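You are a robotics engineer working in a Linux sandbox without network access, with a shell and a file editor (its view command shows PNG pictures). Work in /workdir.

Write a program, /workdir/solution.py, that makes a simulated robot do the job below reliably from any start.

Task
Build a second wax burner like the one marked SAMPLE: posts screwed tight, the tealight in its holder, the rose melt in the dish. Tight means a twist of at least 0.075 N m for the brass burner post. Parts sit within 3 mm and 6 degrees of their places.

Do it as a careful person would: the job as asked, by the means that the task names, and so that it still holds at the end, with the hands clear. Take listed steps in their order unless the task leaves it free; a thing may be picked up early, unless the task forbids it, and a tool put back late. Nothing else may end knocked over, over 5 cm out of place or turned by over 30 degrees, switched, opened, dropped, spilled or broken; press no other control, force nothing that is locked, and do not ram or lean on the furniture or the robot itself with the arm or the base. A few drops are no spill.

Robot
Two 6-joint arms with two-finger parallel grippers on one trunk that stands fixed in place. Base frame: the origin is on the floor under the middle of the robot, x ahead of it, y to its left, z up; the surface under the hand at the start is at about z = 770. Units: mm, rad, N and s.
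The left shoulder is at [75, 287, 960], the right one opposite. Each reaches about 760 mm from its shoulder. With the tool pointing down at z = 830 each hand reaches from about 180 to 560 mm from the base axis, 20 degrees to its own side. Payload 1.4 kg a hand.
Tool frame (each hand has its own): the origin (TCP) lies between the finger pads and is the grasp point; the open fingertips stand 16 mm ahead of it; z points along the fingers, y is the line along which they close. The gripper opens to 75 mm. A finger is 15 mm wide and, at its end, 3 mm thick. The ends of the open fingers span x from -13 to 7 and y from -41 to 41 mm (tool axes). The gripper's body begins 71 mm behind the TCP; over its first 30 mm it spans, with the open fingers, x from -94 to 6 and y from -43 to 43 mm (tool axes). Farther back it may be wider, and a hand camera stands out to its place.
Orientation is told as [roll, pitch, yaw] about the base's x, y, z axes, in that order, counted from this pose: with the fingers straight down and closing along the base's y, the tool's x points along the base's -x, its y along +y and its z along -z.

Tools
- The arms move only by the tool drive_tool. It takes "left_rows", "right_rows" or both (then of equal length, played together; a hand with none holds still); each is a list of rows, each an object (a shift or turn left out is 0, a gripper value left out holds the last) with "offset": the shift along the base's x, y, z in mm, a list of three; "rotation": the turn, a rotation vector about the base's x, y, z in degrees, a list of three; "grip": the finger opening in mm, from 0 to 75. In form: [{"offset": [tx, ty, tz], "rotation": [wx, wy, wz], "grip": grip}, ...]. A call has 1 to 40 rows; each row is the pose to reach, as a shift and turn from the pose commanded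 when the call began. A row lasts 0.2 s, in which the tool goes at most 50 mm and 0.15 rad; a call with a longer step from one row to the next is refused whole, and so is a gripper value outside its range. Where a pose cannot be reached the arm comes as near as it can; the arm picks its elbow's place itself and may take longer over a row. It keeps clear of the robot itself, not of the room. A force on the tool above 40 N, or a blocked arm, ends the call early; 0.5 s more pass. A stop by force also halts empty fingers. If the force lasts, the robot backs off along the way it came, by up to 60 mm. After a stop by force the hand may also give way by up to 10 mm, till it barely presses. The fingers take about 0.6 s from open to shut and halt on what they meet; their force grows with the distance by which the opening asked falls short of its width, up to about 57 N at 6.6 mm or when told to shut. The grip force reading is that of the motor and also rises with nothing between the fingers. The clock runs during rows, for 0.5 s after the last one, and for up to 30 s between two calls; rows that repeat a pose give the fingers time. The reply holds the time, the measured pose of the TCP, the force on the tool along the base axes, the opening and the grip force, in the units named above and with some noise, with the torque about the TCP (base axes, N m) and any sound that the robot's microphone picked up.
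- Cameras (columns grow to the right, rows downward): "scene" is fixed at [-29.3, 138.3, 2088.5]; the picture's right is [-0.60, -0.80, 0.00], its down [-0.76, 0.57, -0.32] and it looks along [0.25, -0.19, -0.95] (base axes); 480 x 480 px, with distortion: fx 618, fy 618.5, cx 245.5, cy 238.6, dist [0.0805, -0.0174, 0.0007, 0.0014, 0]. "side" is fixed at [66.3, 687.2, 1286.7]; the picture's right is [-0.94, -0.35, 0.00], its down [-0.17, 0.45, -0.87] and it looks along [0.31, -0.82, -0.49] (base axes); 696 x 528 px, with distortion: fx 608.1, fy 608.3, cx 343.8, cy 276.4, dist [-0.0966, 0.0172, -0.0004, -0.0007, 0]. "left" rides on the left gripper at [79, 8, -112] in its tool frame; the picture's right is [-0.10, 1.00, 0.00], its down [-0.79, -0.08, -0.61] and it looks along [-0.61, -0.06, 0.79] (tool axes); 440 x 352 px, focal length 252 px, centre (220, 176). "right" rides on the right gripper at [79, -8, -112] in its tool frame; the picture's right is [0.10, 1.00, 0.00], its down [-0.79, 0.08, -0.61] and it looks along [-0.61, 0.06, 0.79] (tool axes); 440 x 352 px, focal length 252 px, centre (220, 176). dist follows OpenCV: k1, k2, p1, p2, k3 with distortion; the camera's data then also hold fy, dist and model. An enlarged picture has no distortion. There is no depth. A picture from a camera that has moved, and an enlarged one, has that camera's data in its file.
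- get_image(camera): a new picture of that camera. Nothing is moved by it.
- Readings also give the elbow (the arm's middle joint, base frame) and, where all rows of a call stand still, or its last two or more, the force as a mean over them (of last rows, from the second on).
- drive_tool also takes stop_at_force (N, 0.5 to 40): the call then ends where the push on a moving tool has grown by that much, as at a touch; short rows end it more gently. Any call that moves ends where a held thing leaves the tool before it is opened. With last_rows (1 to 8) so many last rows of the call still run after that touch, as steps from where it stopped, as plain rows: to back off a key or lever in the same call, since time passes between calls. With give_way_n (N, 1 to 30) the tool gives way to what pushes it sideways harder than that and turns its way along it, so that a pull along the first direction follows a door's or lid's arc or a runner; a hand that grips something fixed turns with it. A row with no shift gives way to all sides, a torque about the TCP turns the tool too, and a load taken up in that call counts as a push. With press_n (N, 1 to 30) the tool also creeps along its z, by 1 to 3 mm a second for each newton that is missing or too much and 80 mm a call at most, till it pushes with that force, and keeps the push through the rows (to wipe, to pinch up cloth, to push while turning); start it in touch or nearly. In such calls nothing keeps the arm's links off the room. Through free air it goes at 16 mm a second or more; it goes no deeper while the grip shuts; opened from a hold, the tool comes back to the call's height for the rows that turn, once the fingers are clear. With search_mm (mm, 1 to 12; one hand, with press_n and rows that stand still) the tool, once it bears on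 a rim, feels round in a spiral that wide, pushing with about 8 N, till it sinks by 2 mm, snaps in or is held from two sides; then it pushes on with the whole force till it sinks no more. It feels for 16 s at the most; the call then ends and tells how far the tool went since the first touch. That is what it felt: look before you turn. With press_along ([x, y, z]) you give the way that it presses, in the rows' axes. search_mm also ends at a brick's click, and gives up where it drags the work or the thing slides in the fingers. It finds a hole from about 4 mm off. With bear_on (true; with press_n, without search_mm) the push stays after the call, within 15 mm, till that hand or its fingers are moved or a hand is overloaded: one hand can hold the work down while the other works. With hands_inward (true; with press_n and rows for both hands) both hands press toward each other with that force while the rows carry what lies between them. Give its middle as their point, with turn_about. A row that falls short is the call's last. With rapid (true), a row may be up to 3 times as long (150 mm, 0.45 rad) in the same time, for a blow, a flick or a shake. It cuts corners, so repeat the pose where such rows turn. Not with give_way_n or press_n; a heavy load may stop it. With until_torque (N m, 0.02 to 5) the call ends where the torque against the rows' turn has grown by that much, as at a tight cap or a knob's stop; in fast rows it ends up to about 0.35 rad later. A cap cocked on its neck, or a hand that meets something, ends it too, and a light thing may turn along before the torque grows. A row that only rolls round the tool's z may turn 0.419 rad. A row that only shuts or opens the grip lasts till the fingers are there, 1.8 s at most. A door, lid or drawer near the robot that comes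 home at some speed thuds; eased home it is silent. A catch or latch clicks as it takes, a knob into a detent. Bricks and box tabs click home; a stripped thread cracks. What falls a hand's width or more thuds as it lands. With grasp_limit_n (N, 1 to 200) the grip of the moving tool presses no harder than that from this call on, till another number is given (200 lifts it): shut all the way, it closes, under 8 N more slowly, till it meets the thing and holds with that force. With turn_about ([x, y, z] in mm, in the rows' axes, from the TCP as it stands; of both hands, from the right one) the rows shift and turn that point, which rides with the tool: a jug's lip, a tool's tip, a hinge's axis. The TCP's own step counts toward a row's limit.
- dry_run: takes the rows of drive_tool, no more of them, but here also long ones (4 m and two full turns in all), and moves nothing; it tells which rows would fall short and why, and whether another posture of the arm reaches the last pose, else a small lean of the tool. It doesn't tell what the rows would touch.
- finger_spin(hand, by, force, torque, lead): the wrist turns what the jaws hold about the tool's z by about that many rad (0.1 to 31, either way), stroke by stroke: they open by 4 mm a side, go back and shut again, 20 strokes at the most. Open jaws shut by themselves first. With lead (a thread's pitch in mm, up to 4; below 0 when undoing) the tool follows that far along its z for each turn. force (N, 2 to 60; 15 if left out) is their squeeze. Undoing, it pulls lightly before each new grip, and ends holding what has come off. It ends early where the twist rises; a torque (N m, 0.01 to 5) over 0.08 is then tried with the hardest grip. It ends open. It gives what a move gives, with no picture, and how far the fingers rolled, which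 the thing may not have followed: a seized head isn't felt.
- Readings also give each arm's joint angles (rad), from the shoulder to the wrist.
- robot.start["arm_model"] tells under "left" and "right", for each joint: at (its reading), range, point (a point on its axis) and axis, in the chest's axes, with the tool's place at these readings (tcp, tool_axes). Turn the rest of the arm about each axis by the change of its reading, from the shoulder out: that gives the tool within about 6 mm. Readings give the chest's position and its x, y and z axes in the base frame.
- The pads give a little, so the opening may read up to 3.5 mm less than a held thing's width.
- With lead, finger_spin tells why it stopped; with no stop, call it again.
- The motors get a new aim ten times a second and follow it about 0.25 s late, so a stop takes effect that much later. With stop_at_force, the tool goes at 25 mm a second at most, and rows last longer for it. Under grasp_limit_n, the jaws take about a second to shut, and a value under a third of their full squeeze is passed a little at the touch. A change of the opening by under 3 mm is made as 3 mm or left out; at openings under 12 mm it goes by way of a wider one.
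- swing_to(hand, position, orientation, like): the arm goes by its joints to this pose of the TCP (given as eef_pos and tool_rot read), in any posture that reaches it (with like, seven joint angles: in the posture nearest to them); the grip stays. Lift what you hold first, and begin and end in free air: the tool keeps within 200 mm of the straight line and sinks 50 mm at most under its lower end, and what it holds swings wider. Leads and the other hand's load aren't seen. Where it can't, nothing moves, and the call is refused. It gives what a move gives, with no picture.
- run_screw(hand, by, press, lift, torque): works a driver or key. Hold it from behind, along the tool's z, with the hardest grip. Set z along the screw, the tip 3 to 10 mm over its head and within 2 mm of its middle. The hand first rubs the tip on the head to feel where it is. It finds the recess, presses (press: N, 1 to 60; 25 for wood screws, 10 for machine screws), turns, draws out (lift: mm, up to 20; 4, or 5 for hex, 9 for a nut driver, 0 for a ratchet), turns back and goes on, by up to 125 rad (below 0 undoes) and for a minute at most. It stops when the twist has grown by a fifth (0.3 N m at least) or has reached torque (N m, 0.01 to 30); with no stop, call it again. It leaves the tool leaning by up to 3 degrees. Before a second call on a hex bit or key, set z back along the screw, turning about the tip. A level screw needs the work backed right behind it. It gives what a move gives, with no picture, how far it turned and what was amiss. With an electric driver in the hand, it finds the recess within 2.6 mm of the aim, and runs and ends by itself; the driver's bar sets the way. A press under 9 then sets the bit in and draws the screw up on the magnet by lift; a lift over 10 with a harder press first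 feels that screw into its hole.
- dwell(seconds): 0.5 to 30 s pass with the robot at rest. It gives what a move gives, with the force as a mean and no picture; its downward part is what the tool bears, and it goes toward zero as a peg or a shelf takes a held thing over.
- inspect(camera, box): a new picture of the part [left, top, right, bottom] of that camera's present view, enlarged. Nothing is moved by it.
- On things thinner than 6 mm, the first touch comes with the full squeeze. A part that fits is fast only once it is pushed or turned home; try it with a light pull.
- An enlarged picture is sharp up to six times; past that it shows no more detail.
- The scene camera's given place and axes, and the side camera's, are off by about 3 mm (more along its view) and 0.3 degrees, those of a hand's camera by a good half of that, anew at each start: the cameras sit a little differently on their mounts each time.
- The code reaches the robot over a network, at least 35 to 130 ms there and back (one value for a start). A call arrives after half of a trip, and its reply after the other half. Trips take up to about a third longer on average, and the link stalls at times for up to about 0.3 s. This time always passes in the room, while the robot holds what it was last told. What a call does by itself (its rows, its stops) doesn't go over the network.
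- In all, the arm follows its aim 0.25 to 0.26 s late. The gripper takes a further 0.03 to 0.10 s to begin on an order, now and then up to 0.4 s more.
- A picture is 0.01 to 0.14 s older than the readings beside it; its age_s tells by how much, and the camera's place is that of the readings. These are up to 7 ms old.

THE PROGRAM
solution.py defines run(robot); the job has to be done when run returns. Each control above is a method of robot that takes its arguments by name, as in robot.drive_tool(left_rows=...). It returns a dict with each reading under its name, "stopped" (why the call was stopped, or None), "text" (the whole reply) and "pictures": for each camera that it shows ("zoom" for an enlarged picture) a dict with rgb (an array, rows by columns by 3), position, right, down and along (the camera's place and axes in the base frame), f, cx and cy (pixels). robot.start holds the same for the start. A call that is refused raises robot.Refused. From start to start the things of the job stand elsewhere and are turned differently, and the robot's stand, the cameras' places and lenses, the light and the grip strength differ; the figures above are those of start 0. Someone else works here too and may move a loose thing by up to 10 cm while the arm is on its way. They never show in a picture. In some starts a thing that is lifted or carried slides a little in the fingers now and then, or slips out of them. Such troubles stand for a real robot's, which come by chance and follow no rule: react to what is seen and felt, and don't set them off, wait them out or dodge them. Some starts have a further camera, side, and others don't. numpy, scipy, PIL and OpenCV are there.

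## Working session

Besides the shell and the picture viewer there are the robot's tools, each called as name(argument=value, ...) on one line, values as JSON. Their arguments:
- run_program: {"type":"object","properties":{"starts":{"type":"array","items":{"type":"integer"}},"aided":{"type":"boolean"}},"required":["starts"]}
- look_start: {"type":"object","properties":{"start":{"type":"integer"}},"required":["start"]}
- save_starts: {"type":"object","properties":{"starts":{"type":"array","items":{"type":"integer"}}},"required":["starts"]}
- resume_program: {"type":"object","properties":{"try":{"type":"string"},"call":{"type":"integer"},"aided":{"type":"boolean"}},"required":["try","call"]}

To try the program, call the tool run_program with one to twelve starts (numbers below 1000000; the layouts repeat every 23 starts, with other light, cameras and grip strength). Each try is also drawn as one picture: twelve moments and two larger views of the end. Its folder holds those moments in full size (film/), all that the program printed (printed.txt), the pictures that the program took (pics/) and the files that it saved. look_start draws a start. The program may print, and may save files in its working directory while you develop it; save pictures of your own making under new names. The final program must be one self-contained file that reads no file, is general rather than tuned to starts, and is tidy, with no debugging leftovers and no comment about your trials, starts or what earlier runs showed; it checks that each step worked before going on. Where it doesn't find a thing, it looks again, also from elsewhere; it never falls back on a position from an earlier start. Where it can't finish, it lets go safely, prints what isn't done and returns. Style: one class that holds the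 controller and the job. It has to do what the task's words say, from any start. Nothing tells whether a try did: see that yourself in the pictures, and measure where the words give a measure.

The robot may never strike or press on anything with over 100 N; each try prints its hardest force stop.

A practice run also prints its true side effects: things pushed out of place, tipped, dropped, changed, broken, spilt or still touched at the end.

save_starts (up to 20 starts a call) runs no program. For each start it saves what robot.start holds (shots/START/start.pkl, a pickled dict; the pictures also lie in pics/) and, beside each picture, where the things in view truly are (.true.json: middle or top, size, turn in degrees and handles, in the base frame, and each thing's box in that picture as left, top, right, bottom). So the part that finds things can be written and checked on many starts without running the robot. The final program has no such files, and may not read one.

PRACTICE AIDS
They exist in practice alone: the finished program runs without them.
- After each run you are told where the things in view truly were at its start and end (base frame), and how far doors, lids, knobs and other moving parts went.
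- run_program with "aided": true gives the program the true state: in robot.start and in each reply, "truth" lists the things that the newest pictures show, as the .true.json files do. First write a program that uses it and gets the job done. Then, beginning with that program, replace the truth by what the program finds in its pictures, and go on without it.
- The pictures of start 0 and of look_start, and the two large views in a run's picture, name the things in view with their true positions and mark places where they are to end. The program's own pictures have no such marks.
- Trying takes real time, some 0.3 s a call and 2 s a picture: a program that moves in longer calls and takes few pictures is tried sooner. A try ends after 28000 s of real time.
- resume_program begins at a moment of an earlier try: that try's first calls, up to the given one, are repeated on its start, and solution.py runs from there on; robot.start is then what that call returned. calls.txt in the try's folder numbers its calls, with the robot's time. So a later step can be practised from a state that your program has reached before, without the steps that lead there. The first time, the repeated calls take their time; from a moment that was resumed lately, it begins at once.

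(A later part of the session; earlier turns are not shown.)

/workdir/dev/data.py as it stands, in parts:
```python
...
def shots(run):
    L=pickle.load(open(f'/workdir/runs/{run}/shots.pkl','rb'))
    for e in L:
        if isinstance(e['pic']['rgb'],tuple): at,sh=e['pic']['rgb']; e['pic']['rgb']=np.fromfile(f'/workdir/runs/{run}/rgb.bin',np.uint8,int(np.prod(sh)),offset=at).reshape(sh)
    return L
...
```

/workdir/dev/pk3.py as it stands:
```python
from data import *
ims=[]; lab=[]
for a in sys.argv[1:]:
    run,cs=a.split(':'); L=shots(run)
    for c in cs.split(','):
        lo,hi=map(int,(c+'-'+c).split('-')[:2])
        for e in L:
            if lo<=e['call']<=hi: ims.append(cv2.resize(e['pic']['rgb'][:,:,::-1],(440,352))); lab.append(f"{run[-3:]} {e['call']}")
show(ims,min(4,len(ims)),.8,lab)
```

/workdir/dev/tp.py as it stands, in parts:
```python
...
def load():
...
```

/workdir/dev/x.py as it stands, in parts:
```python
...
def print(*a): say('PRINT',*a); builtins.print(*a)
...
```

run_program(starts=[1127,1130,1133,1135,1141,1142,1143,1144,1145,1146,1147,1149], aided=true)

```text
start 1127: the program ran to its end; ended at 1676 s after 794 calls; force stops 0; side effects: none; picture: runs/051_start1127/film.png
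truly, at the start (base frame, mm): slate burner base middle [434.0, -13.0, 784.0], turned -1.0 degrees; tealight holder middle [306.0, -214.0, 777.0], turned 171.0 degrees; tealight middle [335.0, -394.0, 778.0], turned 141.0 degrees; wooden burner ring middle [435.0, -230.0, 776.0], turned -97.0 degrees; melting dish middle [305.0, 49.0, 782.0], turned -73.0 degrees; wax rose melt middle [361.0, 286.0, 787.0], turned -61.0 degrees; brass burner post middle [574.0, 99.0, 824.0], turned -99.0 degrees; brass burner post middle [565.0, 45.0, 824.0], turned -99.0 degrees; brass burner post middle [557.0, -9.0, 824.0], turned -99.0 degrees; sample wax burner middle [632.0, -230.0, 846.0], turned -90.0 degrees; post block middle [565.0, 45.0, 781.0], turned -99.0 degrees; six-petal silicone mould middle [628.0, -400.0, 1119.0], turned 90.0 degrees; small candle box middle [618.0, 40.0, 1147.0], turned -92.0 degrees; small candle box middle [628.0, 140.0, 1147.0], turned -95.0 degrees; top hutch drawer middle [427.0, -300.0, 604.0], slid to 0.0 (shut 0.0, open 368.0); small candle box middle [618.0, 230.0, 1147.0], turned -85.0 degrees
truly, at the end (base frame, mm): slate burner base middle [343.0, -58.0, 784.0], turned -46.0 degrees; tealight holder middle [343.0, -59.0, 793.0], turned 145.0 degrees; tealight middle [342.0, -58.0, 799.0], turned -155.0 degrees; wooden burner ring middle [344.0, -58.0, 881.0], turned -46.0 degrees; melting dish middle [345.0, -58.0, 887.0], turned -80.0 degrees; wax rose melt middle [344.0, -57.0, 896.0], turned -113.0 degrees; brass burner post middle [377.0, -27.0, 838.0], turned 169.0 degrees; brass burner post middle [299.0, -46.0, 838.0], turned -125.0 degrees; brass burner post middle [354.0, -103.0, 838.0], turned -56.0 degrees;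 measuring jug middle [414.0, -583.0, 830.0], turned 70.0 degrees; six-petal silicone mould middle [628.0, -400.0, 1119.0], turned 90.0 degrees; nine-petal silicone mould middle [628.0, -510.0, 1119.0], turned 120.0 degrees; small candle box middle [628.0, 320.0, 1147.0], turned -90.0 degrees; top hutch drawer middle [427.0, -300.0, 604.0], slid to 0.0 (shut 0.0, open 368.0); small candle box middle [618.0, 230.0, 1147.0], turned -85.0 degrees; sample wax burner middle [632.0, -230.0, 846.0], turned -90.0 degrees
truly, parts that move: top hutch drawer slides from 0 (shut) to 368 (open) mm: 0 at the start, 0 to 0 on the way, 0 at the end; middle hutch drawer slides from 0 (shut) to 368 (open) mm: 0 at the start, 0 to 0 on the way, 0 at the end; left hutch door turns from 0 (shut) to 108 (open) degrees: 0 at the start, 0 to 0 on the way, 0 at the end
The wax burner is built.

start 1130: the program ran to its end; ended at 1593 s after 791 calls; force stops 0; side effects: none; picture: runs/051_start1130/film.png
truly, at the start (base frame, mm): slate burner base middle [405.0, 9.0, 784.0], turned 179.0 degrees; tealight holder middle [547.0, 82.0, 777.0], turned 133.0 degrees; tealight middle [339.0, -244.0, 778.0], turned 130.0 degrees; wooden burner ring middle [462.0, -147.0, 776.0], turned -90.0 degrees; melting dish middle [336.0, 205.0, 782.0], turned 60.0 degrees; wax rose melt middle [472.0, 370.0, 787.0], turned -90.0 degrees; brass burner post middle [446.0, 248.0, 824.0], turned -88.0 degrees; brass burner post middle [449.0, 193.0, 824.0], turned -88.0 degrees; brass burner post middle [451.0, 138.0, 824.0], turned -88.0 degrees; post block middle [449.0, 193.0, 781.0], turned -88.0 degrees; small candle box middle [618.0, 90.0, 1147.0], turned -92.0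 degrees; sample wax burner middle [632.0, -180.0, 846.0], turned -90.0 degrees
truly, at the end (base frame, mm): slate burner base middle [333.0, 45.0, 784.0], turned 132.0 degrees; tealight holder middle [333.0, 45.0, 793.0], turned 110.0 degrees; tealight middle [333.0, 45.0, 799.0], turned -136.0 degrees; wooden burner ring middle [333.0, 45.0, 881.0], turned -108.0 degrees; melting dish middle [333.0, 45.0, 887.0], turned 63.0 degrees; wax rose melt middle [332.0, 46.0, 896.0], turned -142.0 degrees; brass burner post middle [377.0, 31.0, 838.0], turned 136.0 degrees; brass burner post middle [323.0, 90.0, 838.0], turned -165.0 degrees; brass burner post middle [299.0, 14.0, 838.0], turned -108.0 degrees; measuring jug middle [414.0, -533.0, 830.0], turned 70.0 degrees; post block middle [443.0, 191.0, 781.0], turned -86.0 degrees; six-petal silicone mould middle [628.0, -350.0, 1119.0], turned 90.0 degrees; nine-petal silicone mould middle [628.0, -460.0, 1119.0], turned 120.0 degrees; small candle box middle [628.0, 370.0, 1147.0], turned -90.0 degrees; small candle box middle [618.0, 280.0, 1147.0], turned -85.0 degrees; four-petal silicone mould middle [628.0, -580.0, 1119.0], turned 150.0 degrees
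truly, parts that move: top hutch drawer slides from 0 (shut) to 368 (open) mm: 0 at the start, 0 to 0 on the way, 0 at the end; middle hutch drawer slides from 0 (shut) to 368 (open) mm: 0 at the start, 0 to 0 on the way, 0 at the end; left hutch door turns from 0 (shut) to 108 (open) degrees: 0 at the start, 0 to 0 on the way, 0 at the end
The wax burner is built.

start 1133: the program ran to its end; ended at 1632 s after 811 calls; force stops 0; side effects: none; picture: runs/051_start1133/film.png
truly, at the start (base frame, mm): slate burner base middle [446.0, 18.0, 784.0], turned -114.0 degrees; tealight holder middle [407.0, -330.0, 777.0], turned -146.0 degrees; tealight middle [331.0, -119.0, 778.0], turned 130.0 degrees; wooden burner ring middle [455.0, -199.0, 776.0], turned -83.0 degrees; melting dish middle [306.0, 176.0, 782.0], turned 90.0 degrees; wax rose melt middle [547.0, 321.0, 787.0], turned -77.0 degrees; brass burner post middle [422.0, 283.0, 824.0], turned -79.0 degrees; brass burner post middle [432.0, 229.0, 824.0], turned -79.0 degrees; brass burner post middle [443.0, 175.0, 824.0], turned -79.0 degrees; measuring jug middle [415.0, -532.0, 830.0], turned 70.0 degrees; post block middle [432.0, 229.0, 781.0], turned -79.0 degrees; small candle box middle [618.0, 280.0, 1147.0], turned -85.0 degrees; small candle box middle [628.0, 370.0, 1147.0], turned -90.0 degrees; small candle box middle [628.0, 190.0, 1147.0], turned -95.0 degrees; six-petal silicone mould middle [628.0, -350.0, 1119.0], turned 90.0 degrees; small candle box middle [618.0, 90.0, 1147.0], turned -92.0 degrees
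truly, at the end (base frame, mm): slate burner base middle [358.0, 28.0, 784.0], turned -153.0 degrees; tealight holder middle [358.0, 28.0, 793.0], turned -124.0 degrees; tealight middle [358.0, 27.0, 799.0], turned 46.0 degrees; wooden burner ring middle [358.0, 29.0, 881.0], turned -33.0 degrees; melting dish middle [359.0, 29.0, 887.0], turned 81.0 degrees; wax rose melt middle [358.0, 28.0, 896.0], turned -120.0 degrees; brass burner post middle [383.0, 67.0, 838.0], turned -155.0 degrees; brass burner post middle [312.0, 31.0, 838.0], turned -117.0 degrees; brass burner post middle [378.0, -13.0, 838.0], turned -68.0 degrees; measuring jug middle [415.0, -532.0, 830.0], turned 70.0 degrees; post block middle [425.0, 227.0, 781.0], turned -79.0 degrees; six-petal silicone mould middle [628.0, -350.0, 1119.0], turned 90.0 degrees; small candle box middle [628.0, 370.0, 1147.0], turned -90.0 degrees; small candle box middle [618.0, 280.0, 1147.0], turned -85.0 degrees; top hutch drawer middle [427.0, -250.0, 604.0], slid to 0.0 (shut 0.0, open 368.0); small candle box middle [628.0, 190.0, 1147.0], turned -95.0 degrees
truly, parts that move: top hutch drawer slides from 0 (shut) to 368 (open) mm: 0 at the start, 0 to 0 on the way, 0 at the end; left hutch door turns from 0 (shut) to 108 (open) degrees: 0 at the start, 0 to 0 on the way, 0 at the end; middle hutch drawer slides from 0 (shut) to 368 (open) mm: 0 at the start, 0 to 0 on the way, 0 at the end
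The wax burner is built.

start 1135: the program ran to its end; ended at 364 s after 169 calls; force stops 0; side effects: none; picture: runs/051_start1135/film.png
truly, at the start (base frame, mm): slate burner base middle [412.0, -28.0, 784.0], turned -88.0 degrees; tealight holder middle [284.0, -23.0, 777.0], turned -58.0 degrees; tealight middle [319.0, -313.0, 778.0], turned -120.0 degrees; wooden burner ring middle [404.0, -193.0, 776.0], turned -85.0 degrees; melting dish middle [561.0, -73.0, 782.0], turned 59.0 degrees; wax rose melt middle [443.0, 163.0, 787.0], turned 131.0 degrees; brass burner post middle [581.0, 198.0, 824.0], turned -117.0 degrees; brass burner post middle [556.0, 149.0, 824.0], turned -117.0 degrees; brass burner post middle [531.0, 100.0, 824.0], turned -117.0 degrees; small candle box middle [618.0, 40.0, 1147.0], turned -92.0 degrees; small candle box middle [628.0, 320.0, 1147.0], turned -90.0 degrees; small candle box middle [618.0, 230.0, 1147.0], turned -85.0 degrees
truly, at the end (base frame, mm): slate burner base middle [353.0, 78.0, 784.0], turned -89.0 degrees; tealight holder middle [354.0, 79.0, 795.0], turned -56.0 degrees; tealight middle [319.0, -313.0, 778.0], turned -120.0 degrees; wooden burner ring middle [404.0, -193.0, 776.0], turned -85.0 degrees; melting dish middle [561.0, -73.0, 782.0], turned 59.0 degrees; wax rose melt middle [443.0, 163.0, 787.0], turned 131.0 degrees; brass burner post middle [581.0, 198.0, 824.0], turned -117.0 degrees; brass burner post middle [556.0, 149.0, 824.0], turned -117.0 degrees; brass burner post middle [531.0, 100.0, 824.0], turned -117.0 degrees; measuring jug middle [414.0, -583.0, 830.0], turned 70.0 degrees; six-petal silicone mould middle [628.0, -400.0, 1119.0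], turned 90.0 degrees; small candle box middle [628.0, 320.0, 1147.0], turned -90.0 degrees; top hutch drawer middle [427.0, -300.0, 604.0], slid to 0.0 (shut 0.0, open 368.0); small candle box middle [618.0, 230.0, 1147.0], turned -85.0 degrees; post block middle [556.0, 149.0, 781.0], turned -117.0 degrees; sample wax burner middle [632.0, -230.0, 846.0], turned -90.0 degrees
truly, parts that move: top hutch drawer slides from 0 (shut) to 368 (open) mm: 0 at the start, 0 to 0 on the way, 0 at the end; left hutch door turns from 0 (shut) to 108 (open) degrees: 0 at the start, 0 to 0 on the way, 0 at the end
Stopped: no hand can take hold of the holder as needed. Not done: the holder, post 1, post 2, post 3, the tealight, the ring, the dish, the rose

start 1141: the program ran to its end; ended at 1964 s after 1004 calls; force stops 0; side effects: none; picture: runs/051_start1141/film.png
truly, at the start (base frame, mm): slate burner base middle [587.0, -173.0, 784.0], turned -94.0 degrees; tealight holder middle [438.0, -73.0, 777.0], turned 176.0 degrees; tealight middle [398.0, -218.0, 778.0], turned -78.0 degrees; wooden burner ring middle [439.0, -342.0, 776.0], turned -111.0 degrees; melting dish middle [319.0, 2.0, 782.0], turned -72.0 degrees; wax rose melt middle [402.0, 156.0, 787.0], turned -159.0 degrees; brass burner post middle [487.0, 155.0, 824.0], turned -92.0 degrees; brass burner post middle [485.0, 100.0, 824.0], turned -92.0 degrees; brass burner post middle [483.0, 45.0, 824.0], turned -92.0 degrees; post block middle [485.0, 100.0, 781.0], turned -92.0 degrees; small candle box middle [618.0, 130.0, 1147.0], turned -85.0 degrees; small candle box middle [628.0, 40.0, 1147.0], turned -95.0 degrees; small candle box middle [628.0, 220.0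, 1147.0], turned -90.0 degrees; small candle box middle [618.0, -60.0, 1147.0], turned -92.0 degrees; sample wax burner middle [632.0, -330.0, 846.0], turned -90.0 degrees; top hutch drawer middle [427.0, -400.0, 604.0], slid to 0.0 (shut 0.0, open 368.0)
truly, at the end (base frame, mm): slate burner base middle [352.0, -81.0, 784.0], turned -101.0 degrees; tealight holder middle [352.0, -81.0, 793.0], turned 140.0 degrees; tealight middle [351.0, -81.0, 799.0], turned -60.0 degrees; wooden burner ring middle [352.0, -80.0, 881.0], turned -101.0 degrees; melting dish middle [352.0, -80.0, 887.0], turned -63.0 degrees; wax rose melt middle [353.0, -79.0, 896.0], turned 174.0 degrees; brass burner post middle [337.0, -37.0, 838.0], turned -140.0 degrees; brass burner post middle [322.0, -116.0, 838.0], turned -99.0 degrees; brass burner post middle [398.0, -89.0, 838.0], turned 136.0 degrees; measuring jug middle [414.0, -683.0, 830.0], turned 70.0 degrees; six-petal silicone mould middle [628.0, -500.0, 1119.0], turned 90.0 degrees; top hutch drawer middle [427.0, -400.0, 604.0], slid to 0.0 (shut 0.0, open 368.0); sample wax burner middle [632.0, -330.0, 846.0], turned -90.0 degrees; post block middle [480.0, 100.0, 781.0], turned -91.0 degrees; small candle box middle [628.0, 220.0, 1147.0], turned -90.0 degrees; nine-petal silicone mould middle [628.0, -610.0, 1119.0], turned 120.0 degrees
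truly, parts that move: top hutch drawer slides from 0 (shut) to 368 (open) mm: 0 at the start, 0 to 0 on the way, 0 at the end; left hutch door turns from 0 (shut) to 108 (open) degrees: 0 at the start, 0 to 0 on the way, 0 at the end; middle hutch drawer slides from 0 (shut) to 368 (open) mm: 0 at the start, 0 to 0 on the way, 0 at the end
The wax burner is built.

start 1142: the program ran to its end; ended at 1699 s after 826 calls; force stops 0; side effects: none; picture: runs/051_start1142/film.png
truly, at the start (base frame, mm): slate burner base middle [546.0, -92.0, 784.0], turned -43.0 degrees; tealight holder middle [377.0, -115.0, 777.0], turned -82.0 degrees; tealight middle [321.0, -371.0, 778.0], turned 106.0 degrees; wooden burner ring middle [364.0, -252.0, 776.0], turned -82.0 degrees; melting dish middle [331.0, 74.0, 782.0], turned -60.0 degrees; wax rose melt middle [523.0, 37.0, 787.0], turned -141.0 degrees; brass burner post middle [423.0, 194.0, 824.0], turned -89.0 degrees; brass burner post middle [425.0, 139.0, 824.0], turned -89.0 degrees; brass burner post middle [426.0, 84.0, 824.0], turned -89.0 degrees; post block middle [425.0, 139.0, 781.0], turned -89.0 degrees; small candle box middle [618.0, -10.0, 1147.0], turned -92.0 degrees; small candle box middle [628.0, 270.0, 1147.0], turned -90.0 degrees; small candle box middle [628.0, 90.0, 1147.0], turned -95.0 degrees
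truly, at the end (base frame, mm): slate burner base middle [346.0, -67.0, 784.0], turned -73.0 degrees; tealight holder middle [346.0, -67.0, 793.0], turned -111.0 degrees; tealight middle [346.0, -68.0, 799.0], turned 143.0 degrees; wooden burner ring middle [346.0, -67.0, 881.0], turned -73.0 degrees; melting dish middle [346.0, -67.0, 887.0], turned -87.0 degrees; wax rose melt middle [346.0, -67.0, 896.0], turned -95.0 degrees; brass burner post middle [390.0, -54.0, 838.0], turned 166.0 degrees; brass burner post middle [313.0, -35.0, 838.0], turned -158.0 degrees; brass burner post middle [336.0, -112.0, 838.0], turned -76.0 degrees; measuring jug middle [414.0, -633.0, 830.0], turned 70.0 degrees; post block middle [420.0, 137.0, 781.0], turned -87.0 degrees; top hutch drawer middle [427.0, -350.0, 604.0], slid to 0.0 (shut 0.0, open 368.0); small candle box middle [628.0, 270.0, 1147.0], turned -90.0 degrees; sample wax burner middle [632.0, -280.0, 846.0], turned -90.0 degrees; small candle box middle [618.0, 180.0, 1147.0], turned -85.0 degrees
truly, parts that move: top hutch drawer slides from 0 (shut) to 368 (open) mm: 0 at the start, 0 to 0 on the way, 0 at the end; middle hutch drawer slides from 0 (shut) to 368 (open) mm: 0 at the start, 0 to 0 on the way, 0 at the end; left hutch door turns from 0 (shut) to 108 (open) degrees: 0 at the start, 0 to 0 on the way, 0 at the end
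The wax burner is built.

start 1143: the program ran to its end; ended at 1584 s after 763 calls; force stops 0; side effects: none; picture: runs/051_start1143/film.png
truly, at the start (base frame, mm): slate burner base middle [339.0, -46.0, 784.0], turned 24.0 degrees; tealight holder middle [513.0, -97.0, 777.0], turned 103.0 degrees; tealight middle [309.0, -249.0, 778.0], turned 154.0 degrees; wooden burner ring middle [429.0, -226.0, 776.0], turned -100.0 degrees; melting dish middle [344.0, 110.0, 782.0], turned -116.0 degrees; wax rose melt middle [342.0, 199.0, 787.0], turned 169.0 degrees; brass burner post middle [552.0, 156.0, 824.0], turned -106.0 degrees; brass burner post middle [537.0, 104.0, 824.0], turned -106.0 degrees; brass burner post middle [521.0, 51.0, 824.0], turned -106.0 degrees; post block middle [537.0, 104.0, 781.0], turned -106.0 degrees; small candle box middle [618.0, 230.0, 1147.0], turned -85.0 degrees; small candle box middle [628.0, 140.0, 1147.0], turned -95.0 degrees; small candle box middle [618.0, 40.0, 1147.0], turned -92.0 degrees; sample wax burner middle [632.0, -230.0, 846.0], turned -90.0 degrees; small candle box middle [628.0, 320.0, 1147.0], turned -90.0 degrees; top hutch drawer middle [427.0, -300.0, 604.0], slid to 0.0 (shut 0.0, open 368.0)
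truly, at the end (base frame, mm): slate burner base middle [336.0, -41.0, 784.0], turned 13.0 degrees; tealight holder middle [335.0, -41.0, 793.0], turned 115.0 degrees; tealight middle [334.0, -41.0, 799.0], turned -113.0 degrees; wooden burner ring middle [335.0, -41.0, 881.0], turned -107.0 degrees; melting dish middle [336.0, -40.0, 887.0], turned -163.0 degrees; wax rose melt middle [337.0, -41.0, 896.0], turned 136.0 degrees; brass burner post middle [302.0, -73.0, 838.0], turned -94.0 degrees; brass burner post middle [326.0, 4.0, 838.0], turned 174.0 degrees; brass burner post middle [380.0, -55.0, 838.0], turned -32.0 degrees; measuring jug middle [415.0, -582.0, 830.0], turned 70.0 degrees; small candle box middle [628.0, 320.0, 1147.0], turned -90.0 degrees; top hutch drawer middle [427.0, -300.0, 604.0], slid to 0.0 (shut 0.0, open 368.0); small candle box middle [618.0, 230.0, 1147.0], turned -85.0 degrees; sample wax burner middle [632.0, -230.0, 846.0], turned -90.0 degrees; post block middle [530.0, 99.0, 781.0], turned -107.0 degrees
truly, parts that move: top hutch drawer slides from 0 (shut) to 368 (open) mm: 0 at the start, 0 to 0 on the way, 0 at the end; middle hutch drawer slides from 0 (shut) to 368 (open) mm: 0 at the start, 0 to 0 on the way, 0 at the end; left hutch door turns from 0 (shut) to 108 (open) degrees: 0 at the start, 0 to 0 on the way, 0 at the end
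The wax burner is built.

start 1144: the program ran to its end; ended at 1688 s after 823 calls; force stops 0; side effects: none; picture: runs/051_start1144/film.png
truly, at the start (base frame, mm): slate burner base middle [568.0, 46.0, 784.0], turned 105.0 degrees; tealight holder middle [399.0, 20.0, 777.0], turned -114.0 degrees; tealight middle [378.0, -220.0, 778.0], turned 25.0 degrees; wooden burner ring middle [506.0, -175.0, 776.0], turned 119.0 degrees; melting dish middle [373.0, 150.0, 782.0], turned 155.0 degrees; wax rose melt middle [591.0, 345.0, 787.0], turned 9.0 degrees; brass burner post middle [448.0, 353.0, 824.0], turned -92.0 degrees; brass burner post middle [446.0, 298.0, 824.0], turned -92.0 degrees; brass burner post middle [444.0, 243.0, 824.0], turned -92.0 degrees; post block middle [446.0, 298.0, 781.0], turned -92.0 degrees; small candle box middle [668.0, 330.0, 1147.0], turned -85.0 degrees; small candle box middle [678.0, 240.0, 1147.0], turned -95.0 degrees; small candle box middle [668.0, 140.0, 1147.0], turned -92.0 degrees; small candle box middle [678.0, 420.0, 1147.0], turned -90.0 degrees
truly, at the end (base frame, mm): slate burner base middle [386.0, -45.0, 784.0], turned 108.0 degrees; tealight holder middle [386.0, -44.0, 793.0], turned -136.0 degrees; tealight middle [386.0, -44.0, 799.0], turned 93.0 degrees; wooden burner ring middle [386.0, -44.0, 881.0], turned 108.0 degrees; melting dish middle [385.0, -43.0, 887.0], turned 144.0 degrees; wax rose melt middle [385.0, -42.0, 896.0], turned -37.0 degrees; brass burner post middle [420.0, -75.0, 838.0], turned 163.0 degrees; brass burner post middle [395.0, 0.0, 838.0], turned -157.0 degrees; brass burner post middle [342.0, -59.0, 838.0], turned -89.0 degrees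; measuring jug middle [465.0, -482.0, 830.0], turned 70.0 degrees; post block middle [437.0, 299.0, 781.0], turned -90.0 degrees; nine-petal silicone mould middle [678.0, -410.0, 1119.0], turned 120.0 degrees; small candle box middle [668.0, 330.0, 1147.0], turned -85.0 degrees; six-petal silicone mould middle [678.0, -300.0, 1119.0], turned 90.0 degrees; small candle box middle [678.0, 420.0, 1147.0], turned -90.0 degrees
truly, parts that move: top hutch drawer slides from 0 (shut) to 368 (open) mm: 0 at the start, 0 to 0 on the way, 0 at the end; middle hutch drawer slides from 0 (shut) to 368 (open) mm: 0 at the start, 0 to 0 on the way, 0 at the end; left hutch door turns from 0 (shut) to 108 (open) degrees: 0 at the start, 0 to 0 on the way, 0 at the end
The wax burner is built.

start 1145: the program ran to its end; ended at 1815 s after 878 calls; force stops 0; side effects: none; picture: runs/051_start1145/film.png
truly, at the start (base frame, mm): slate burner base middle [425.0, -52.0, 784.0], turned -17.0 degrees; tealight holder middle [319.0, -264.0, 777.0], turned -166.0 degrees; tealight middle [318.0, -191.0, 778.0], turned 127.0 degrees; wooden burner ring middle [434.0, -219.0, 776.0], turned 3.0 degrees; melting dish middle [283.0, -4.0, 782.0], turned -168.0 degrees; wax rose melt middle [512.0, 223.0, 787.0], turned 66.0 degrees; brass burner post middle [346.0, 250.0, 824.0], turned -69.0 degrees; brass burner post middle [365.0, 199.0, 824.0], turned -69.0 degrees; brass burner post middle [384.0, 147.0, 824.0], turned -69.0 degrees; post block middle [365.0, 199.0, 781.0], turned -69.0 degrees; small candle box middle [628.0, 140.0, 1147.0], turned -95.0 degrees; small candle box middle [618.0, 230.0, 1147.0], turned -85.0 degrees; small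 candle box middle [618.0, 40.0, 1147.0], turned -92.0 degrees; small candle box middle [628.0, 320.0, 1147.0], turned -90.0 degrees; sample wax burner middle [632.0, -230.0, 846.0], turned -90.0 degrees
truly, at the end (base frame, mm): slate burner base middle [351.0, -57.0, 784.0], turned -33.0 degrees; tealight holder middle [351.0, -57.0, 793.0], turned 176.0 degrees; tealight middle [351.0, -57.0, 799.0], turned 175.0 degrees; wooden burner ring middle [350.0, -57.0, 881.0], turned -33.0 degrees; melting dish middle [349.0, -57.0, 887.0], turned 140.0 degrees; wax rose melt middle [349.0, -58.0, 896.0], turned 23.0 degrees; brass burner post middle [376.0, -19.0, 838.0], turned -141.0 degrees; brass burner post middle [305.0, -55.0, 838.0], turned -81.0 degrees; brass burner post middle [371.0, -98.0, 838.0], turned -43.0 degrees; measuring jug middle [415.0, -582.0, 830.0], turned 70.0 degrees; post block middle [358.0, 199.0, 781.0], turned -69.0 degrees; six-petal silicone mould middle [628.0, -400.0, 1119.0], turned 90.0 degrees; nine-petal silicone mould middle [628.0, -510.0, 1119.0], turned 120.0 degrees; small candle box middle [628.0, 320.0, 1147.0], turned -90.0 degrees; top hutch drawer middle [427.0, -300.0, 604.0], slid to 0.0 (shut 0.0, open 368.0); small candle box middle [618.0, 230.0, 1147.0], turned -85.0 degrees
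truly, parts that move: top hutch drawer slides from 0 (shut) to 368 (open) mm: 0 at the start, 0 to 0 on the way, 0 at the end; left hutch door turns from 0 (shut) to 108 (open) degrees: 0 at the start, 0 to 0 on the way, 0 at the end; middle hutch drawer slides from 0 (shut) to 368 (open) mm: 0 at the start, 0 to 0 on the way, 0 at the end
The wax burner is built.

start 1146: the program ran to its end; ended at 1749 s after 849 calls; force stops 0; side effects: none; picture: runs/051_start1146/film.png
truly, at the start (base frame, mm): slate burner base middle [461.0, 45.0, 784.0], turned -89.0 degrees; tealight holder middle [333.0, 82.0, 777.0], turned 93.0 degrees; tealight middle [436.0, -245.0, 778.0], turned -143.0 degrees; wooden burner ring middle [444.0, -103.0, 776.0], turned -88.0 degrees; melting dish middle [322.0, -5.0, 782.0], turned -124.0 degrees; wax rose melt middle [457.0, 387.0, 787.0], turned 134.0 degrees; brass burner post middle [418.0, 269.0, 824.0], turned -101.0 degrees; brass burner post middle [408.0, 215.0, 824.0], turned -101.0 degrees; brass burner post middle [398.0, 161.0, 824.0], turned -101.0 degrees; post block middle [408.0, 215.0, 781.0], turned -101.0 degrees; small candle box middle [618.0, 90.0, 1147.0], turned -92.0 degrees; sample wax burner middle [632.0, -180.0, 846.0], turned -90.0 degrees; small candle box middle [628.0, 370.0, 1147.0], turned -90.0 degrees
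truly, at the end (base frame, mm): slate burner base middle [343.0, 29.0, 784.0], turned -124.0 degrees; tealight holder middle [343.0, 29.0, 793.0], turned 68.0 degrees; tealight middle [343.0, 29.0, 799.0], turned -128.0 degrees; wooden burner ring middle [342.0, 29.0, 881.0], turned -4.0 degrees; melting dish middle [343.0, 28.0, 887.0], turned -113.0 degrees; wax rose melt middle [343.0, 29.0, 896.0], turned 68.0 degrees; brass burner post middle [301.0, 9.0, 838.0], turned -125.0 degrees; brass burner post middle [346.0, 74.0, 838.0], turned -149.0 degrees; brass burner post middle [381.0, 3.0, 838.0], turned -40.0 degrees; measuring jug middle [415.0, -532.0, 830.0], turned 70.0 degrees; post block middle [403.0, 215.0, 781.0], turned -102.0 degrees; six-petal silicone mould middle [628.0, -350.0, 1119.0], turned 90.0 degrees; nine-petal silicone mould middle [628.0, -460.0, 1119.0], turned 120.0 degrees; small candle box middle [628.0, 370.0, 1147.0], turned -90.0 degrees; small candle box middle [618.0, 280.0, 1147.0], turned -85.0 degrees; four-petal silicone mould middle [628.0, -580.0, 1119.0], turned 150.0 degrees
truly, parts that move: top hutch drawer slides from 0 (shut) to 368 (open) mm: 0 at the start, 0 to 0 on the way, 0 at the end; left hutch door turns from 0 (shut) to 108 (open) degrees: 0 at the start, 0 to 0 on the way, 0 at the end
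The wax burner is built.

start 1147: the program ran to its end; ended at 1766 s after 884 calls; force stops 0; side effects: none; picture: runs/051_start1147/film.png
truly, at the start (base frame, mm): slate burner base middle [489.0, 27.0, 784.0], turned -121.0 degrees; tealight holder middle [356.0, -85.0, 777.0], turned -162.0 degrees; tealight middle [320.0, -163.0, 778.0], turned 4.0 degrees; wooden burner ring middle [434.0, -264.0, 776.0], turned -3.0 degrees; melting dish middle [324.0, 155.0, 782.0], turned -35.0 degrees; wax rose melt middle [334.0, 325.0, 787.0], turned 156.0 degrees; brass burner post middle [472.0, 312.0, 824.0], turned -80.0 degrees; brass burner post middle [482.0, 258.0, 824.0], turned -80.0 degrees; brass burner post middle [492.0, 204.0, 824.0], turned -80.0 degrees; small candle box middle [618.0, 90.0, 1147.0], turned -92.0 degrees; post block middle [482.0, 258.0, 781.0], turned -80.0 degrees; sample wax burner middle [632.0, -180.0, 846.0], turned -90.0 degrees; small candle box middle [628.0, 370.0, 1147.0], turned -90.0 degrees
truly, at the end (base frame, mm): slate burner base middle [356.0, 32.0, 784.0], turned -149.0 degrees; tealight holder middle [357.0, 32.0, 793.0], turned -146.0 degrees; tealight middle [357.0, 33.0, 799.0], turned 35.0 degrees; wooden burner ring middle [356.0, 32.0, 881.0], turned 91.0 degrees; melting dish middle [355.0, 33.0, 887.0], turned -59.0 degrees; wax rose melt middle [355.0, 32.0, 896.0], turned 102.0 degrees; brass burner post middle [378.0, 72.0, 838.0], turned -166.0 degrees; brass burner post middle [310.0, 31.0, 838.0], turned -133.0 degrees; brass burner post middle [380.0, -7.0, 838.0], turned -56.0 degrees; measuring jug middle [415.0, -532.0, 830.0], turned 70.0 degrees; post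 block middle [476.0, 256.0, 781.0], turned -81.0 degrees; six-petal silicone mould middle [628.0, -350.0, 1119.0], turned 90.0 degrees; nine-petal silicone mould middle [628.0, -460.0, 1119.0], turned 120.0 degrees; small candle box middle [628.0, 370.0, 1147.0], turned -90.0 degrees; small candle box middle [618.0, 280.0, 1147.0], turned -85.0 degrees; four-petal silicone mould middle [628.0, -580.0, 1119.0], turned 150.0 degrees
truly, parts that move: top hutch drawer slides from 0 (shut) to 368 (open) mm: 0 at the start, 0 to 0 on the way, 0 at the end; left hutch door turns from 0 (shut) to 108 (open) degrees: 0 at the start, 0 to 0 on the way, 0 at the end; middle hutch drawer slides from 0 (shut) to 368 (open) mm: 0 at the start, 0 to 0 on the way, 0 at the end
The wax burner is built.

start 1149: the program ran to its end; ended at 1776 s after 860 calls; force stops 0; side effects: none; picture: runs/051_start1149/film.png
truly, at the start (base frame, mm): slate burner base middle [409.0, 25.0, 784.0], turned -89.0 degrees; tealight holder middle [330.0, -137.0, 777.0], turned 51.0 degrees; tealight middle [302.0, -26.0, 778.0], turned -57.0 degrees; wooden burner ring middle [407.0, -271.0, 776.0], turned -110.0 degrees; melting dish middle [465.0, -132.0, 782.0], turned 86.0 degrees; wax rose melt middle [364.0, 219.0, 787.0], turned -137.0 degrees; brass burner post middle [447.0, 268.0, 824.0], turned -88.0 degrees; brass burner post middle [448.0, 213.0, 824.0], turned -88.0 degrees; brass burner post middle [450.0, 158.0, 824.0], turned -88.0 degrees; post block middle [448.0, 213.0, 781.0], turned -88.0 degrees; small candle box middle [628.0, 190.0, 1147.0], turned -95.0 degrees; small candle box middle [618.0, 90.0, 1147.0], turned -92.0 degrees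; small candle box middle [618.0, 280.0, 1147.0], turned -85.0 degrees; sample wax burner middle [632.0, -180.0, 846.0], turned -90.0 degrees
truly, at the end (base frame, mm): slate burner base middle [349.0, 63.0, 784.0], turned -104.0 degrees; tealight holder middle [349.0, 63.0, 793.0], turned 42.0 degrees; tealight middle [350.0, 63.0, 799.0], turned -121.0 degrees; wooden burner ring middle [349.0, 63.0, 881.0], turned -105.0 degrees; melting dish middle [350.0, 63.0, 887.0], turned 97.0 degrees; wax rose melt middle [351.0, 63.0, 896.0], turned -156.0 degrees; brass burner post middle [394.0, 51.0, 838.0], turned 133.0 degrees; brass burner post middle [337.0, 107.0, 838.0], turned -138.0 degrees; brass burner post middle [317.0, 30.0, 838.0], turned -48.0 degrees; measuring jug middle [415.0, -532.0, 830.0], turned 70.0 degrees; post block middle [443.0, 215.0, 781.0], turned -88.0 degrees; six-petal silicone mould middle [628.0, -350.0, 1119.0], turned 90.0 degrees; nine-petal silicone mould middle [628.0, -460.0, 1119.0], turned 120.0 degrees; small candle box middle [628.0, 370.0, 1147.0], turned -90.0 degrees; small candle box middle [618.0, 280.0, 1147.0], turned -85.0 degrees; four-petal silicone mould middle [628.0, -580.0, 1119.0], turned 150.0 degrees
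truly, parts that move: top hutch drawer slides from 0 (shut) to 368 (open) mm: 0 at the start, 0 to 0 on the way, 0 at the end; middle hutch drawer slides from 0 (shut) to 368 (open) mm: 0 at the start, 0 to 0 on the way, 0 at the end; left hutch door turns from 0 (shut) to 108 (open) degrees: 0 at the start, 0 to 0 on the way, 0 at the end
The wax burner is built.
```

```bash
cd /workdir; dev/lg runs/051_start1135 | sed 's/array//g' | awk '/install holder/{p=1} p' | cut -c1-170 | head -50; for r in runs/051_*; do echo $r; dev/lg $r | grep -E '!!!|STOP.*(force|left the tool)' | grep -v 'as needed' | cut -c1-150; done
```

```text
123 249s install holder
123 249s pick holder seat:base
 . 126 r holder Mz -0.02 0.78 0.78 1.00 [ 0.2 -0.9 0.2] -0.0
 ~ 127 z812 [-0.9 0.1 0.4] [-0.7, -1, 0.5]
 . 128 r holder Mz 0.03 0.77 0.77 1.00 [-0.1 -1.1 0.2] -0.0
 ~ 129 z792 [ 0.1 -0.1 0.2] [0.9, 0.7, 0.9]
 plan right [283. -26. 792. 50. 20. 0.] [ 0. 0. 48.] 32 
 clasp 130 holder 46.5
 h 134 holder [ 5.5 -0.2 19.5] ax [-0.35 -0. -0.94] m0.76 lean 1.0 [-0.3 -1.1 1.4] open 46.5
134 268s put right seat:base
 ~ 136 z846 [-0. 0.5 0.4] [-3.2, -4.4, -1]
 . 137 r base Mz 0.01 0.75 0.75 0.74 [-0.3 0.6 0.5] 1.5
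 h 138 holder [ 5.6 -0.2 19.5] ax [-0.35 0. -0.94] m0.76 lean 0.2 [-1.6 0.1 0.4] open 46.5
 ~ 139 z846 [ 0.1 0.5 -0.1] [0.6, 0, 0.6]
 ~ 142 z819 [ 0.2 -0.1 -2.1] [-0.7, -1, -0.5]
 . 143 r base Mz -0.02 0.82 0.82 0.65 [0.5 0.1 0.7] 1.4
 h 144 holder [ 5.6 -0.2 19.4] ax [-0.35 0.01 -0.94] m0.85 lean 0.1 [-1.2 -0.6 1.1] open 46.5
 ~ 145 z819 [-0.1 0.5 -0.7] [2.2, 0.5, -0.7]
 ~ 146 z816 [ 0.5 -0.1 -0.3] [0.9, 1.2, -0.4]
 . 148 r base Mz 0.0 0.88 0.88 0.62 [ 0.8 -0.2 0.3] 1.3
 press 148 miss [4.1 4.6] off [1.9 1.4 3.2] m0.71 true [ 2. 2. 797.]
 ~ 152 z816 [-0.3 0.6 2.2] [5.8, 4.8, -1.3]
 . 154 r base Mz 0.01 0.89 0.89 0.58 [0.3 0.2 0.6] 1.4
 press 154 miss [-0.3 -0.6] off [ 0.1 0.1 -0.7] m0.59 true [ 0. 1. 793.]
 lower 154 True [-1.2 -0.2 1. ] drop 2.0 [0.8, 0.2, 1.5]
 ~ 157 z812 [ 0.3 0.8 -0.4] [0.1, 0.3, -0.1]
 . 159 r base Mz -0.01 0.69 0.69 0.82 [ 1.3 -0.5 1. ] 1.3
 s 160 holder (([0.7, 0.9, 2.3]), 5.2) [ 0.7 -1.2 0.8]
 sits holder False
160 !!! install Trouble(the holder does not sit right)
160 314s search 
164 326s spot_fallen holder
 fallen 168 (([353.8, 77.5, 803.3]), ([ 0.06, 0.08, -0.99]), ([ 0.2, -1. , 1.4]))
168 330s install holder
168 330s set_aside holder seat:base 
168 330s pick holder seat:base
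168 !!! reach Trouble(no hand can take hold of the holder as needed)
168 330s install holder
168 330s set_aside holder seat:base 
168 330s pick holder seat:base
168 !!! reach Trouble(no hand can take hold of the holder as needed)
168 330s install holder
168 330s set_aside holder seat:base 
168 330s pick holder seat:base
168 !!! reach Trouble(no hand can take hold of the holder as needed)
168 330s install holder
168 330s set_aside holder seat:base 
168 330s pick holder seat:base
168 !!! reach Trouble(no hand can take hold of the holder as needed)
168 330s install holder
runs/051_start1127
runs/051_start1130
runs/051_start1133
runs/051_start1135
160 !!! install Trouble(the holder does not sit right)
runs/051_start1141
 STOP 856 stopped in row 3 (right hand): the held thing left the tool; the commanded pose is now the measured one [0.01, 0.01, -0.03] [-3.3, -0.1, -0.
856 !!! go Trouble(the right arm was stopped: stopped in row 3 (right hand): the held thing left the tool; the commanded pose is now the measured one)
runs/051_start1142
runs/051_start1143
runs/051_start1144
runs/051_start1145
runs/051_start1146
runs/051_start1147
183 !!! reach Trouble(the holder is not where it was)
runs/051_start1149
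```

```bash
cd /workdir/dev; PYTHONPATH=.:$PYTHONPATH python3 pk3.py 051_start1135:144-168; cat > /tmp/h.py <<'E'
import pickle,numpy as np,sys
np.set_printoptions(precision=1,suppress=True,linewidth=170)
for run,a,b in (('051_start1135',150,160),('050_start1114',168,179)):
  M=pickle.load(open(f'/workdir/runs/{run}/moves.pkl','rb'))
  for c,k,r in M:
    if a<=c<=b:
        arm='left' if 'left_rows' in k else 'right'; rows=k[arm+'_rows']
        print(c,len(rows),np.array(rows[-1].get('offset',[0])),rows[-1].get('grip'),r[arm+'_eef_pos'],np.degrees(r[arm+'_tool_rot']),r[arm+'_force'],r[arm+'_opening'])
  L=pickle.load(open(f'/workdir/runs/{run}/shots.pkl','rb'))
  for e in L:
    if a<=e['call']<=b: print(e['call'],[(t['centre'],t['tilt'],t['foot_top_z']) for t in e['truth'] if t['name'] in('tealight holder','slate burner base')])
E
python3 /tmp/h.py;  cd ..; dev/lg runs/050_start1114 | sed 's/array//g' | awk '/install holder/{p=1} p' | cut -c1-170 | sed -n '14,48p'
```

```text
150 4 [ 0.5 -1.1  5.2] None [355.0, 68.9, 811.5] [  1.6 -18.8  53.3] [4.5, 4.9, -2.1] 46.5
151 4 [-0.4  1.6  3.8] None [352.7, 67.7, 813.6] [  1.4 -18.5  53.5] [1.7, 2.6, -0.8] 46.5
152 4 [1.9 2.8 1.7] None [354.3, 71.0, 817.5] [  1.1 -19.3  53.6] [5.8, 4.8, -1.3] 46.5
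153 30 [ -0.    0.2 -15. ] None [355.1, 72.8, 806.6] [  1.1 -19.6  53.7] [0.8, 0.2, 1.5] 46.5
155 7 [1.7 2.4 6.3] None [355.6, 73.6, 809.9] [  1.1 -19.4  53.7] [-1.6, -0.2, 0.2] 46.5
156 1 [0] 57 [356.6, 74.2, 810.4] [  1.2 -19.7  53.6] [0.1, 0.0, 0.1] 56.6
157 4 [-0.3 -1.3  1.2] None [356.6, 73.7, 811.2] [  1.1 -19.4  53.7] [0.1, 0.3, -0.1] 56.6
158 5 [-0.3 -1.1 34.3] None [354.9, 72.4, 842.7] [  1.2 -18.7  53.8] [3.8, 4.3, -0.3] 56.6
154 [([353.0, 78.0, 784.0], 0, [770.0, 799.0]), ([353.0, 79.0, 793.0], 1, [786.0, 801.0])]
159 [([353.0, 78.0, 784.0], 0, [770.0, 799.0]), ([354.0, 79.0, 795.0], 5, [785.0, 805.0])]
160 [([353.0, 78.0, 784.0], 0, [770.0, 799.0]), ([354.0, 79.0, 795.0], 5, [785.0, 805.0])]
168 4 [-4.   4.1  6.1] None [379.6, -64.2, 815.9] [ -1.6 -22.  -46.4] [-5.3, 4.7, 0.9] 46.9
169 4 [0.4 0.1 6.1] None [378.4, -62.4, 816.8] [ -1.6 -21.8 -46.3] [2.1, -2.1, -3.6] 46.9
170 4 [ 1.6 -1.7  5.2] None [377.9, -62.0, 819.2] [ -1.5 -21.6 -46.4] [-0.6, 0.3, -2.7] 46.9
171 4 [ 2.1 -2.1  2.8] None [380.6, -64.9, 824.2] [ -1.5 -22.7 -46.4] [-0.2, 0.4, -0.6] 46.9
172 30 [ -0.1  -0.2 -14.9] None [381.7, -65.4, 813.4] [ -1.5 -23.5 -46.5] [0.4, -0.2, 0.7] 46.9
174 8 [ 1.9 -2.2  6.7] None [382.9, -67.0, 818.8] [ -1.5 -23.4 -46.5] [-0.4, 1.8, -0.7] 46.9
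175 1 [0] 57 [384.3, -68.1, 821.4] [ -1.4 -23.5 -46.8] [-0.6, 0.3, -0.1] 57.0
176 4 [-2.5  1.7 -2.7] None [382.2, -66.7, 819.5] [ -1.9 -22.9 -46.3] [-3.5, 2.8, 0.1] 57.0
177 5 [-0.1  0.6 32.7] None [380.6, -64.6, 845.8] [ -1.6 -21.8 -46.4] [-0.2, -0.1, -0.5] 57.0
173 [([387.0, -59.0, 784.0], 0, [770.0, 799.0]), ([386.0, -59.0, 794.0], 1, [787.0, 801.0])]
178 [([387.0, -59.0, 784.0], 0, [770.0, 799.0]), ([387.0, -60.0, 795.0], 5, [786.0, 804.0])]
179 [([387.0, -59.0, 784.0], 0, [770.0, 799.0]), ([387.0, -60.0, 795.0], 5, [786.0, 804.0])]
 ~ 156 z846 [-0.5 0.2 0.1] [-5.3, 4.8, -1.2]
 ~ 158 z819 [-0.6 0.4 -0.4] [1.3, -2, 0.4]
 . 159 l base Mz -0.04 0.81 0.81 0.73 [-0.8 -1.4 0.9] -12.1
 h 160 holder [ 4.6 -0.2 19.3] ax [-0.34 0. -0.94] m0.83 lean 0.7 [-0.1 0.5 -0. ] open 46.9
 ~ 161 z819 [ 0.2 0.2 -0.6] [-2.2, 2, 0.4]
 ~ 165 z816 [-0.7 1. -2.3] [-0.3, 0.9, -0.7]
 . 167 l base Mz 0.03 0.81 0.81 0.72 [-0.7 -0.5 0.5] -11.9
 press 167 miss [ 3.3 -4.8] off [ 1.2 -2.1 2.8] m0.75 true [ 1. -3. 797.]
 ~ 171 z816 [ 0.7 -0.8 2.2] [-0.2, 0.4, -0.6]
 . 173 l base Mz 0.0 0.80 0.80 0.70 [-0.5 -0.4 0.8] -12.0
 press 173 miss [-0.9 0.9] off [-0.6 0.5 -0.4] m0.63 true [ -1. 0. 794.]
 lower 173 True [-0. 1.1 0.9] drop 2.4 [0.4, -0.2, 0.7]
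 ~ 176 z812 [ 0.4 -0.3 0.7] [-3.5, 2.8, 0.1]
 . 178 l base Mz 0.03 0.74 0.74 0.93 [-0.7 -0.8 1.4] -11.9
 s 179 holder (([ 0.1, -0.2, 2.1]), 4.3) [-0.9 0.4 1.1]
 sits holder False
179 !!! install Trouble(the holder does not sit right)
179 305s search 
183 312s spot_fallen holder
 fallen 187 (([386.5, -58.6, 788.3]), ([-0.05, 0.06, 1. ]), ([-0.8, 1.8, 0.3]))
187 318s install holder
 . 190 r base Mz 0.06 0.72 0.72 1.00 [-0.6 0.5 0.5] -11.7
 s 191 holder (([ 0.4, -1.3, 2.2]), 4.3) [-0.8 0.6 0.2]
 sits holder False
191 330s pick holder seat:base
 . 194 r holder Mz -0.06 0.83 0.83 1.00 [-0.4 -0.6 0.7] 0.1
 ~ 199 z834 [0.7 0.4 0.9] [0.8, 0.1, -0.3]
 . 200 r holder Mz 0.01 0.78 0.78 1.00 [-0.5 -0.5 0.7] 0.2
 ~ 204 z815 [ 0. 0.4 -1.1] [1.4, 0.4, 0.1]
 plan right [385. -62. 814. 40. 20. -0.] [ 0. 0. 48.] 23 
 clasp 205 holder 47.3
 h 209 holder [ 5.4 0.1 23.2] ax [-0.32 0.01 -0.95] m0.42 lean 1.0 [-1.9 -1.4 1.9] open 47.3
209 353s put right seat:base
 ~ 212 z850 [-0.4 0.2 -0.5] [-1, -1.5, -0.4]
 . 213 r base Mz -0.01 0.77 0.77 0.72 [-0.1 -0.8 0.8] -12.0
```

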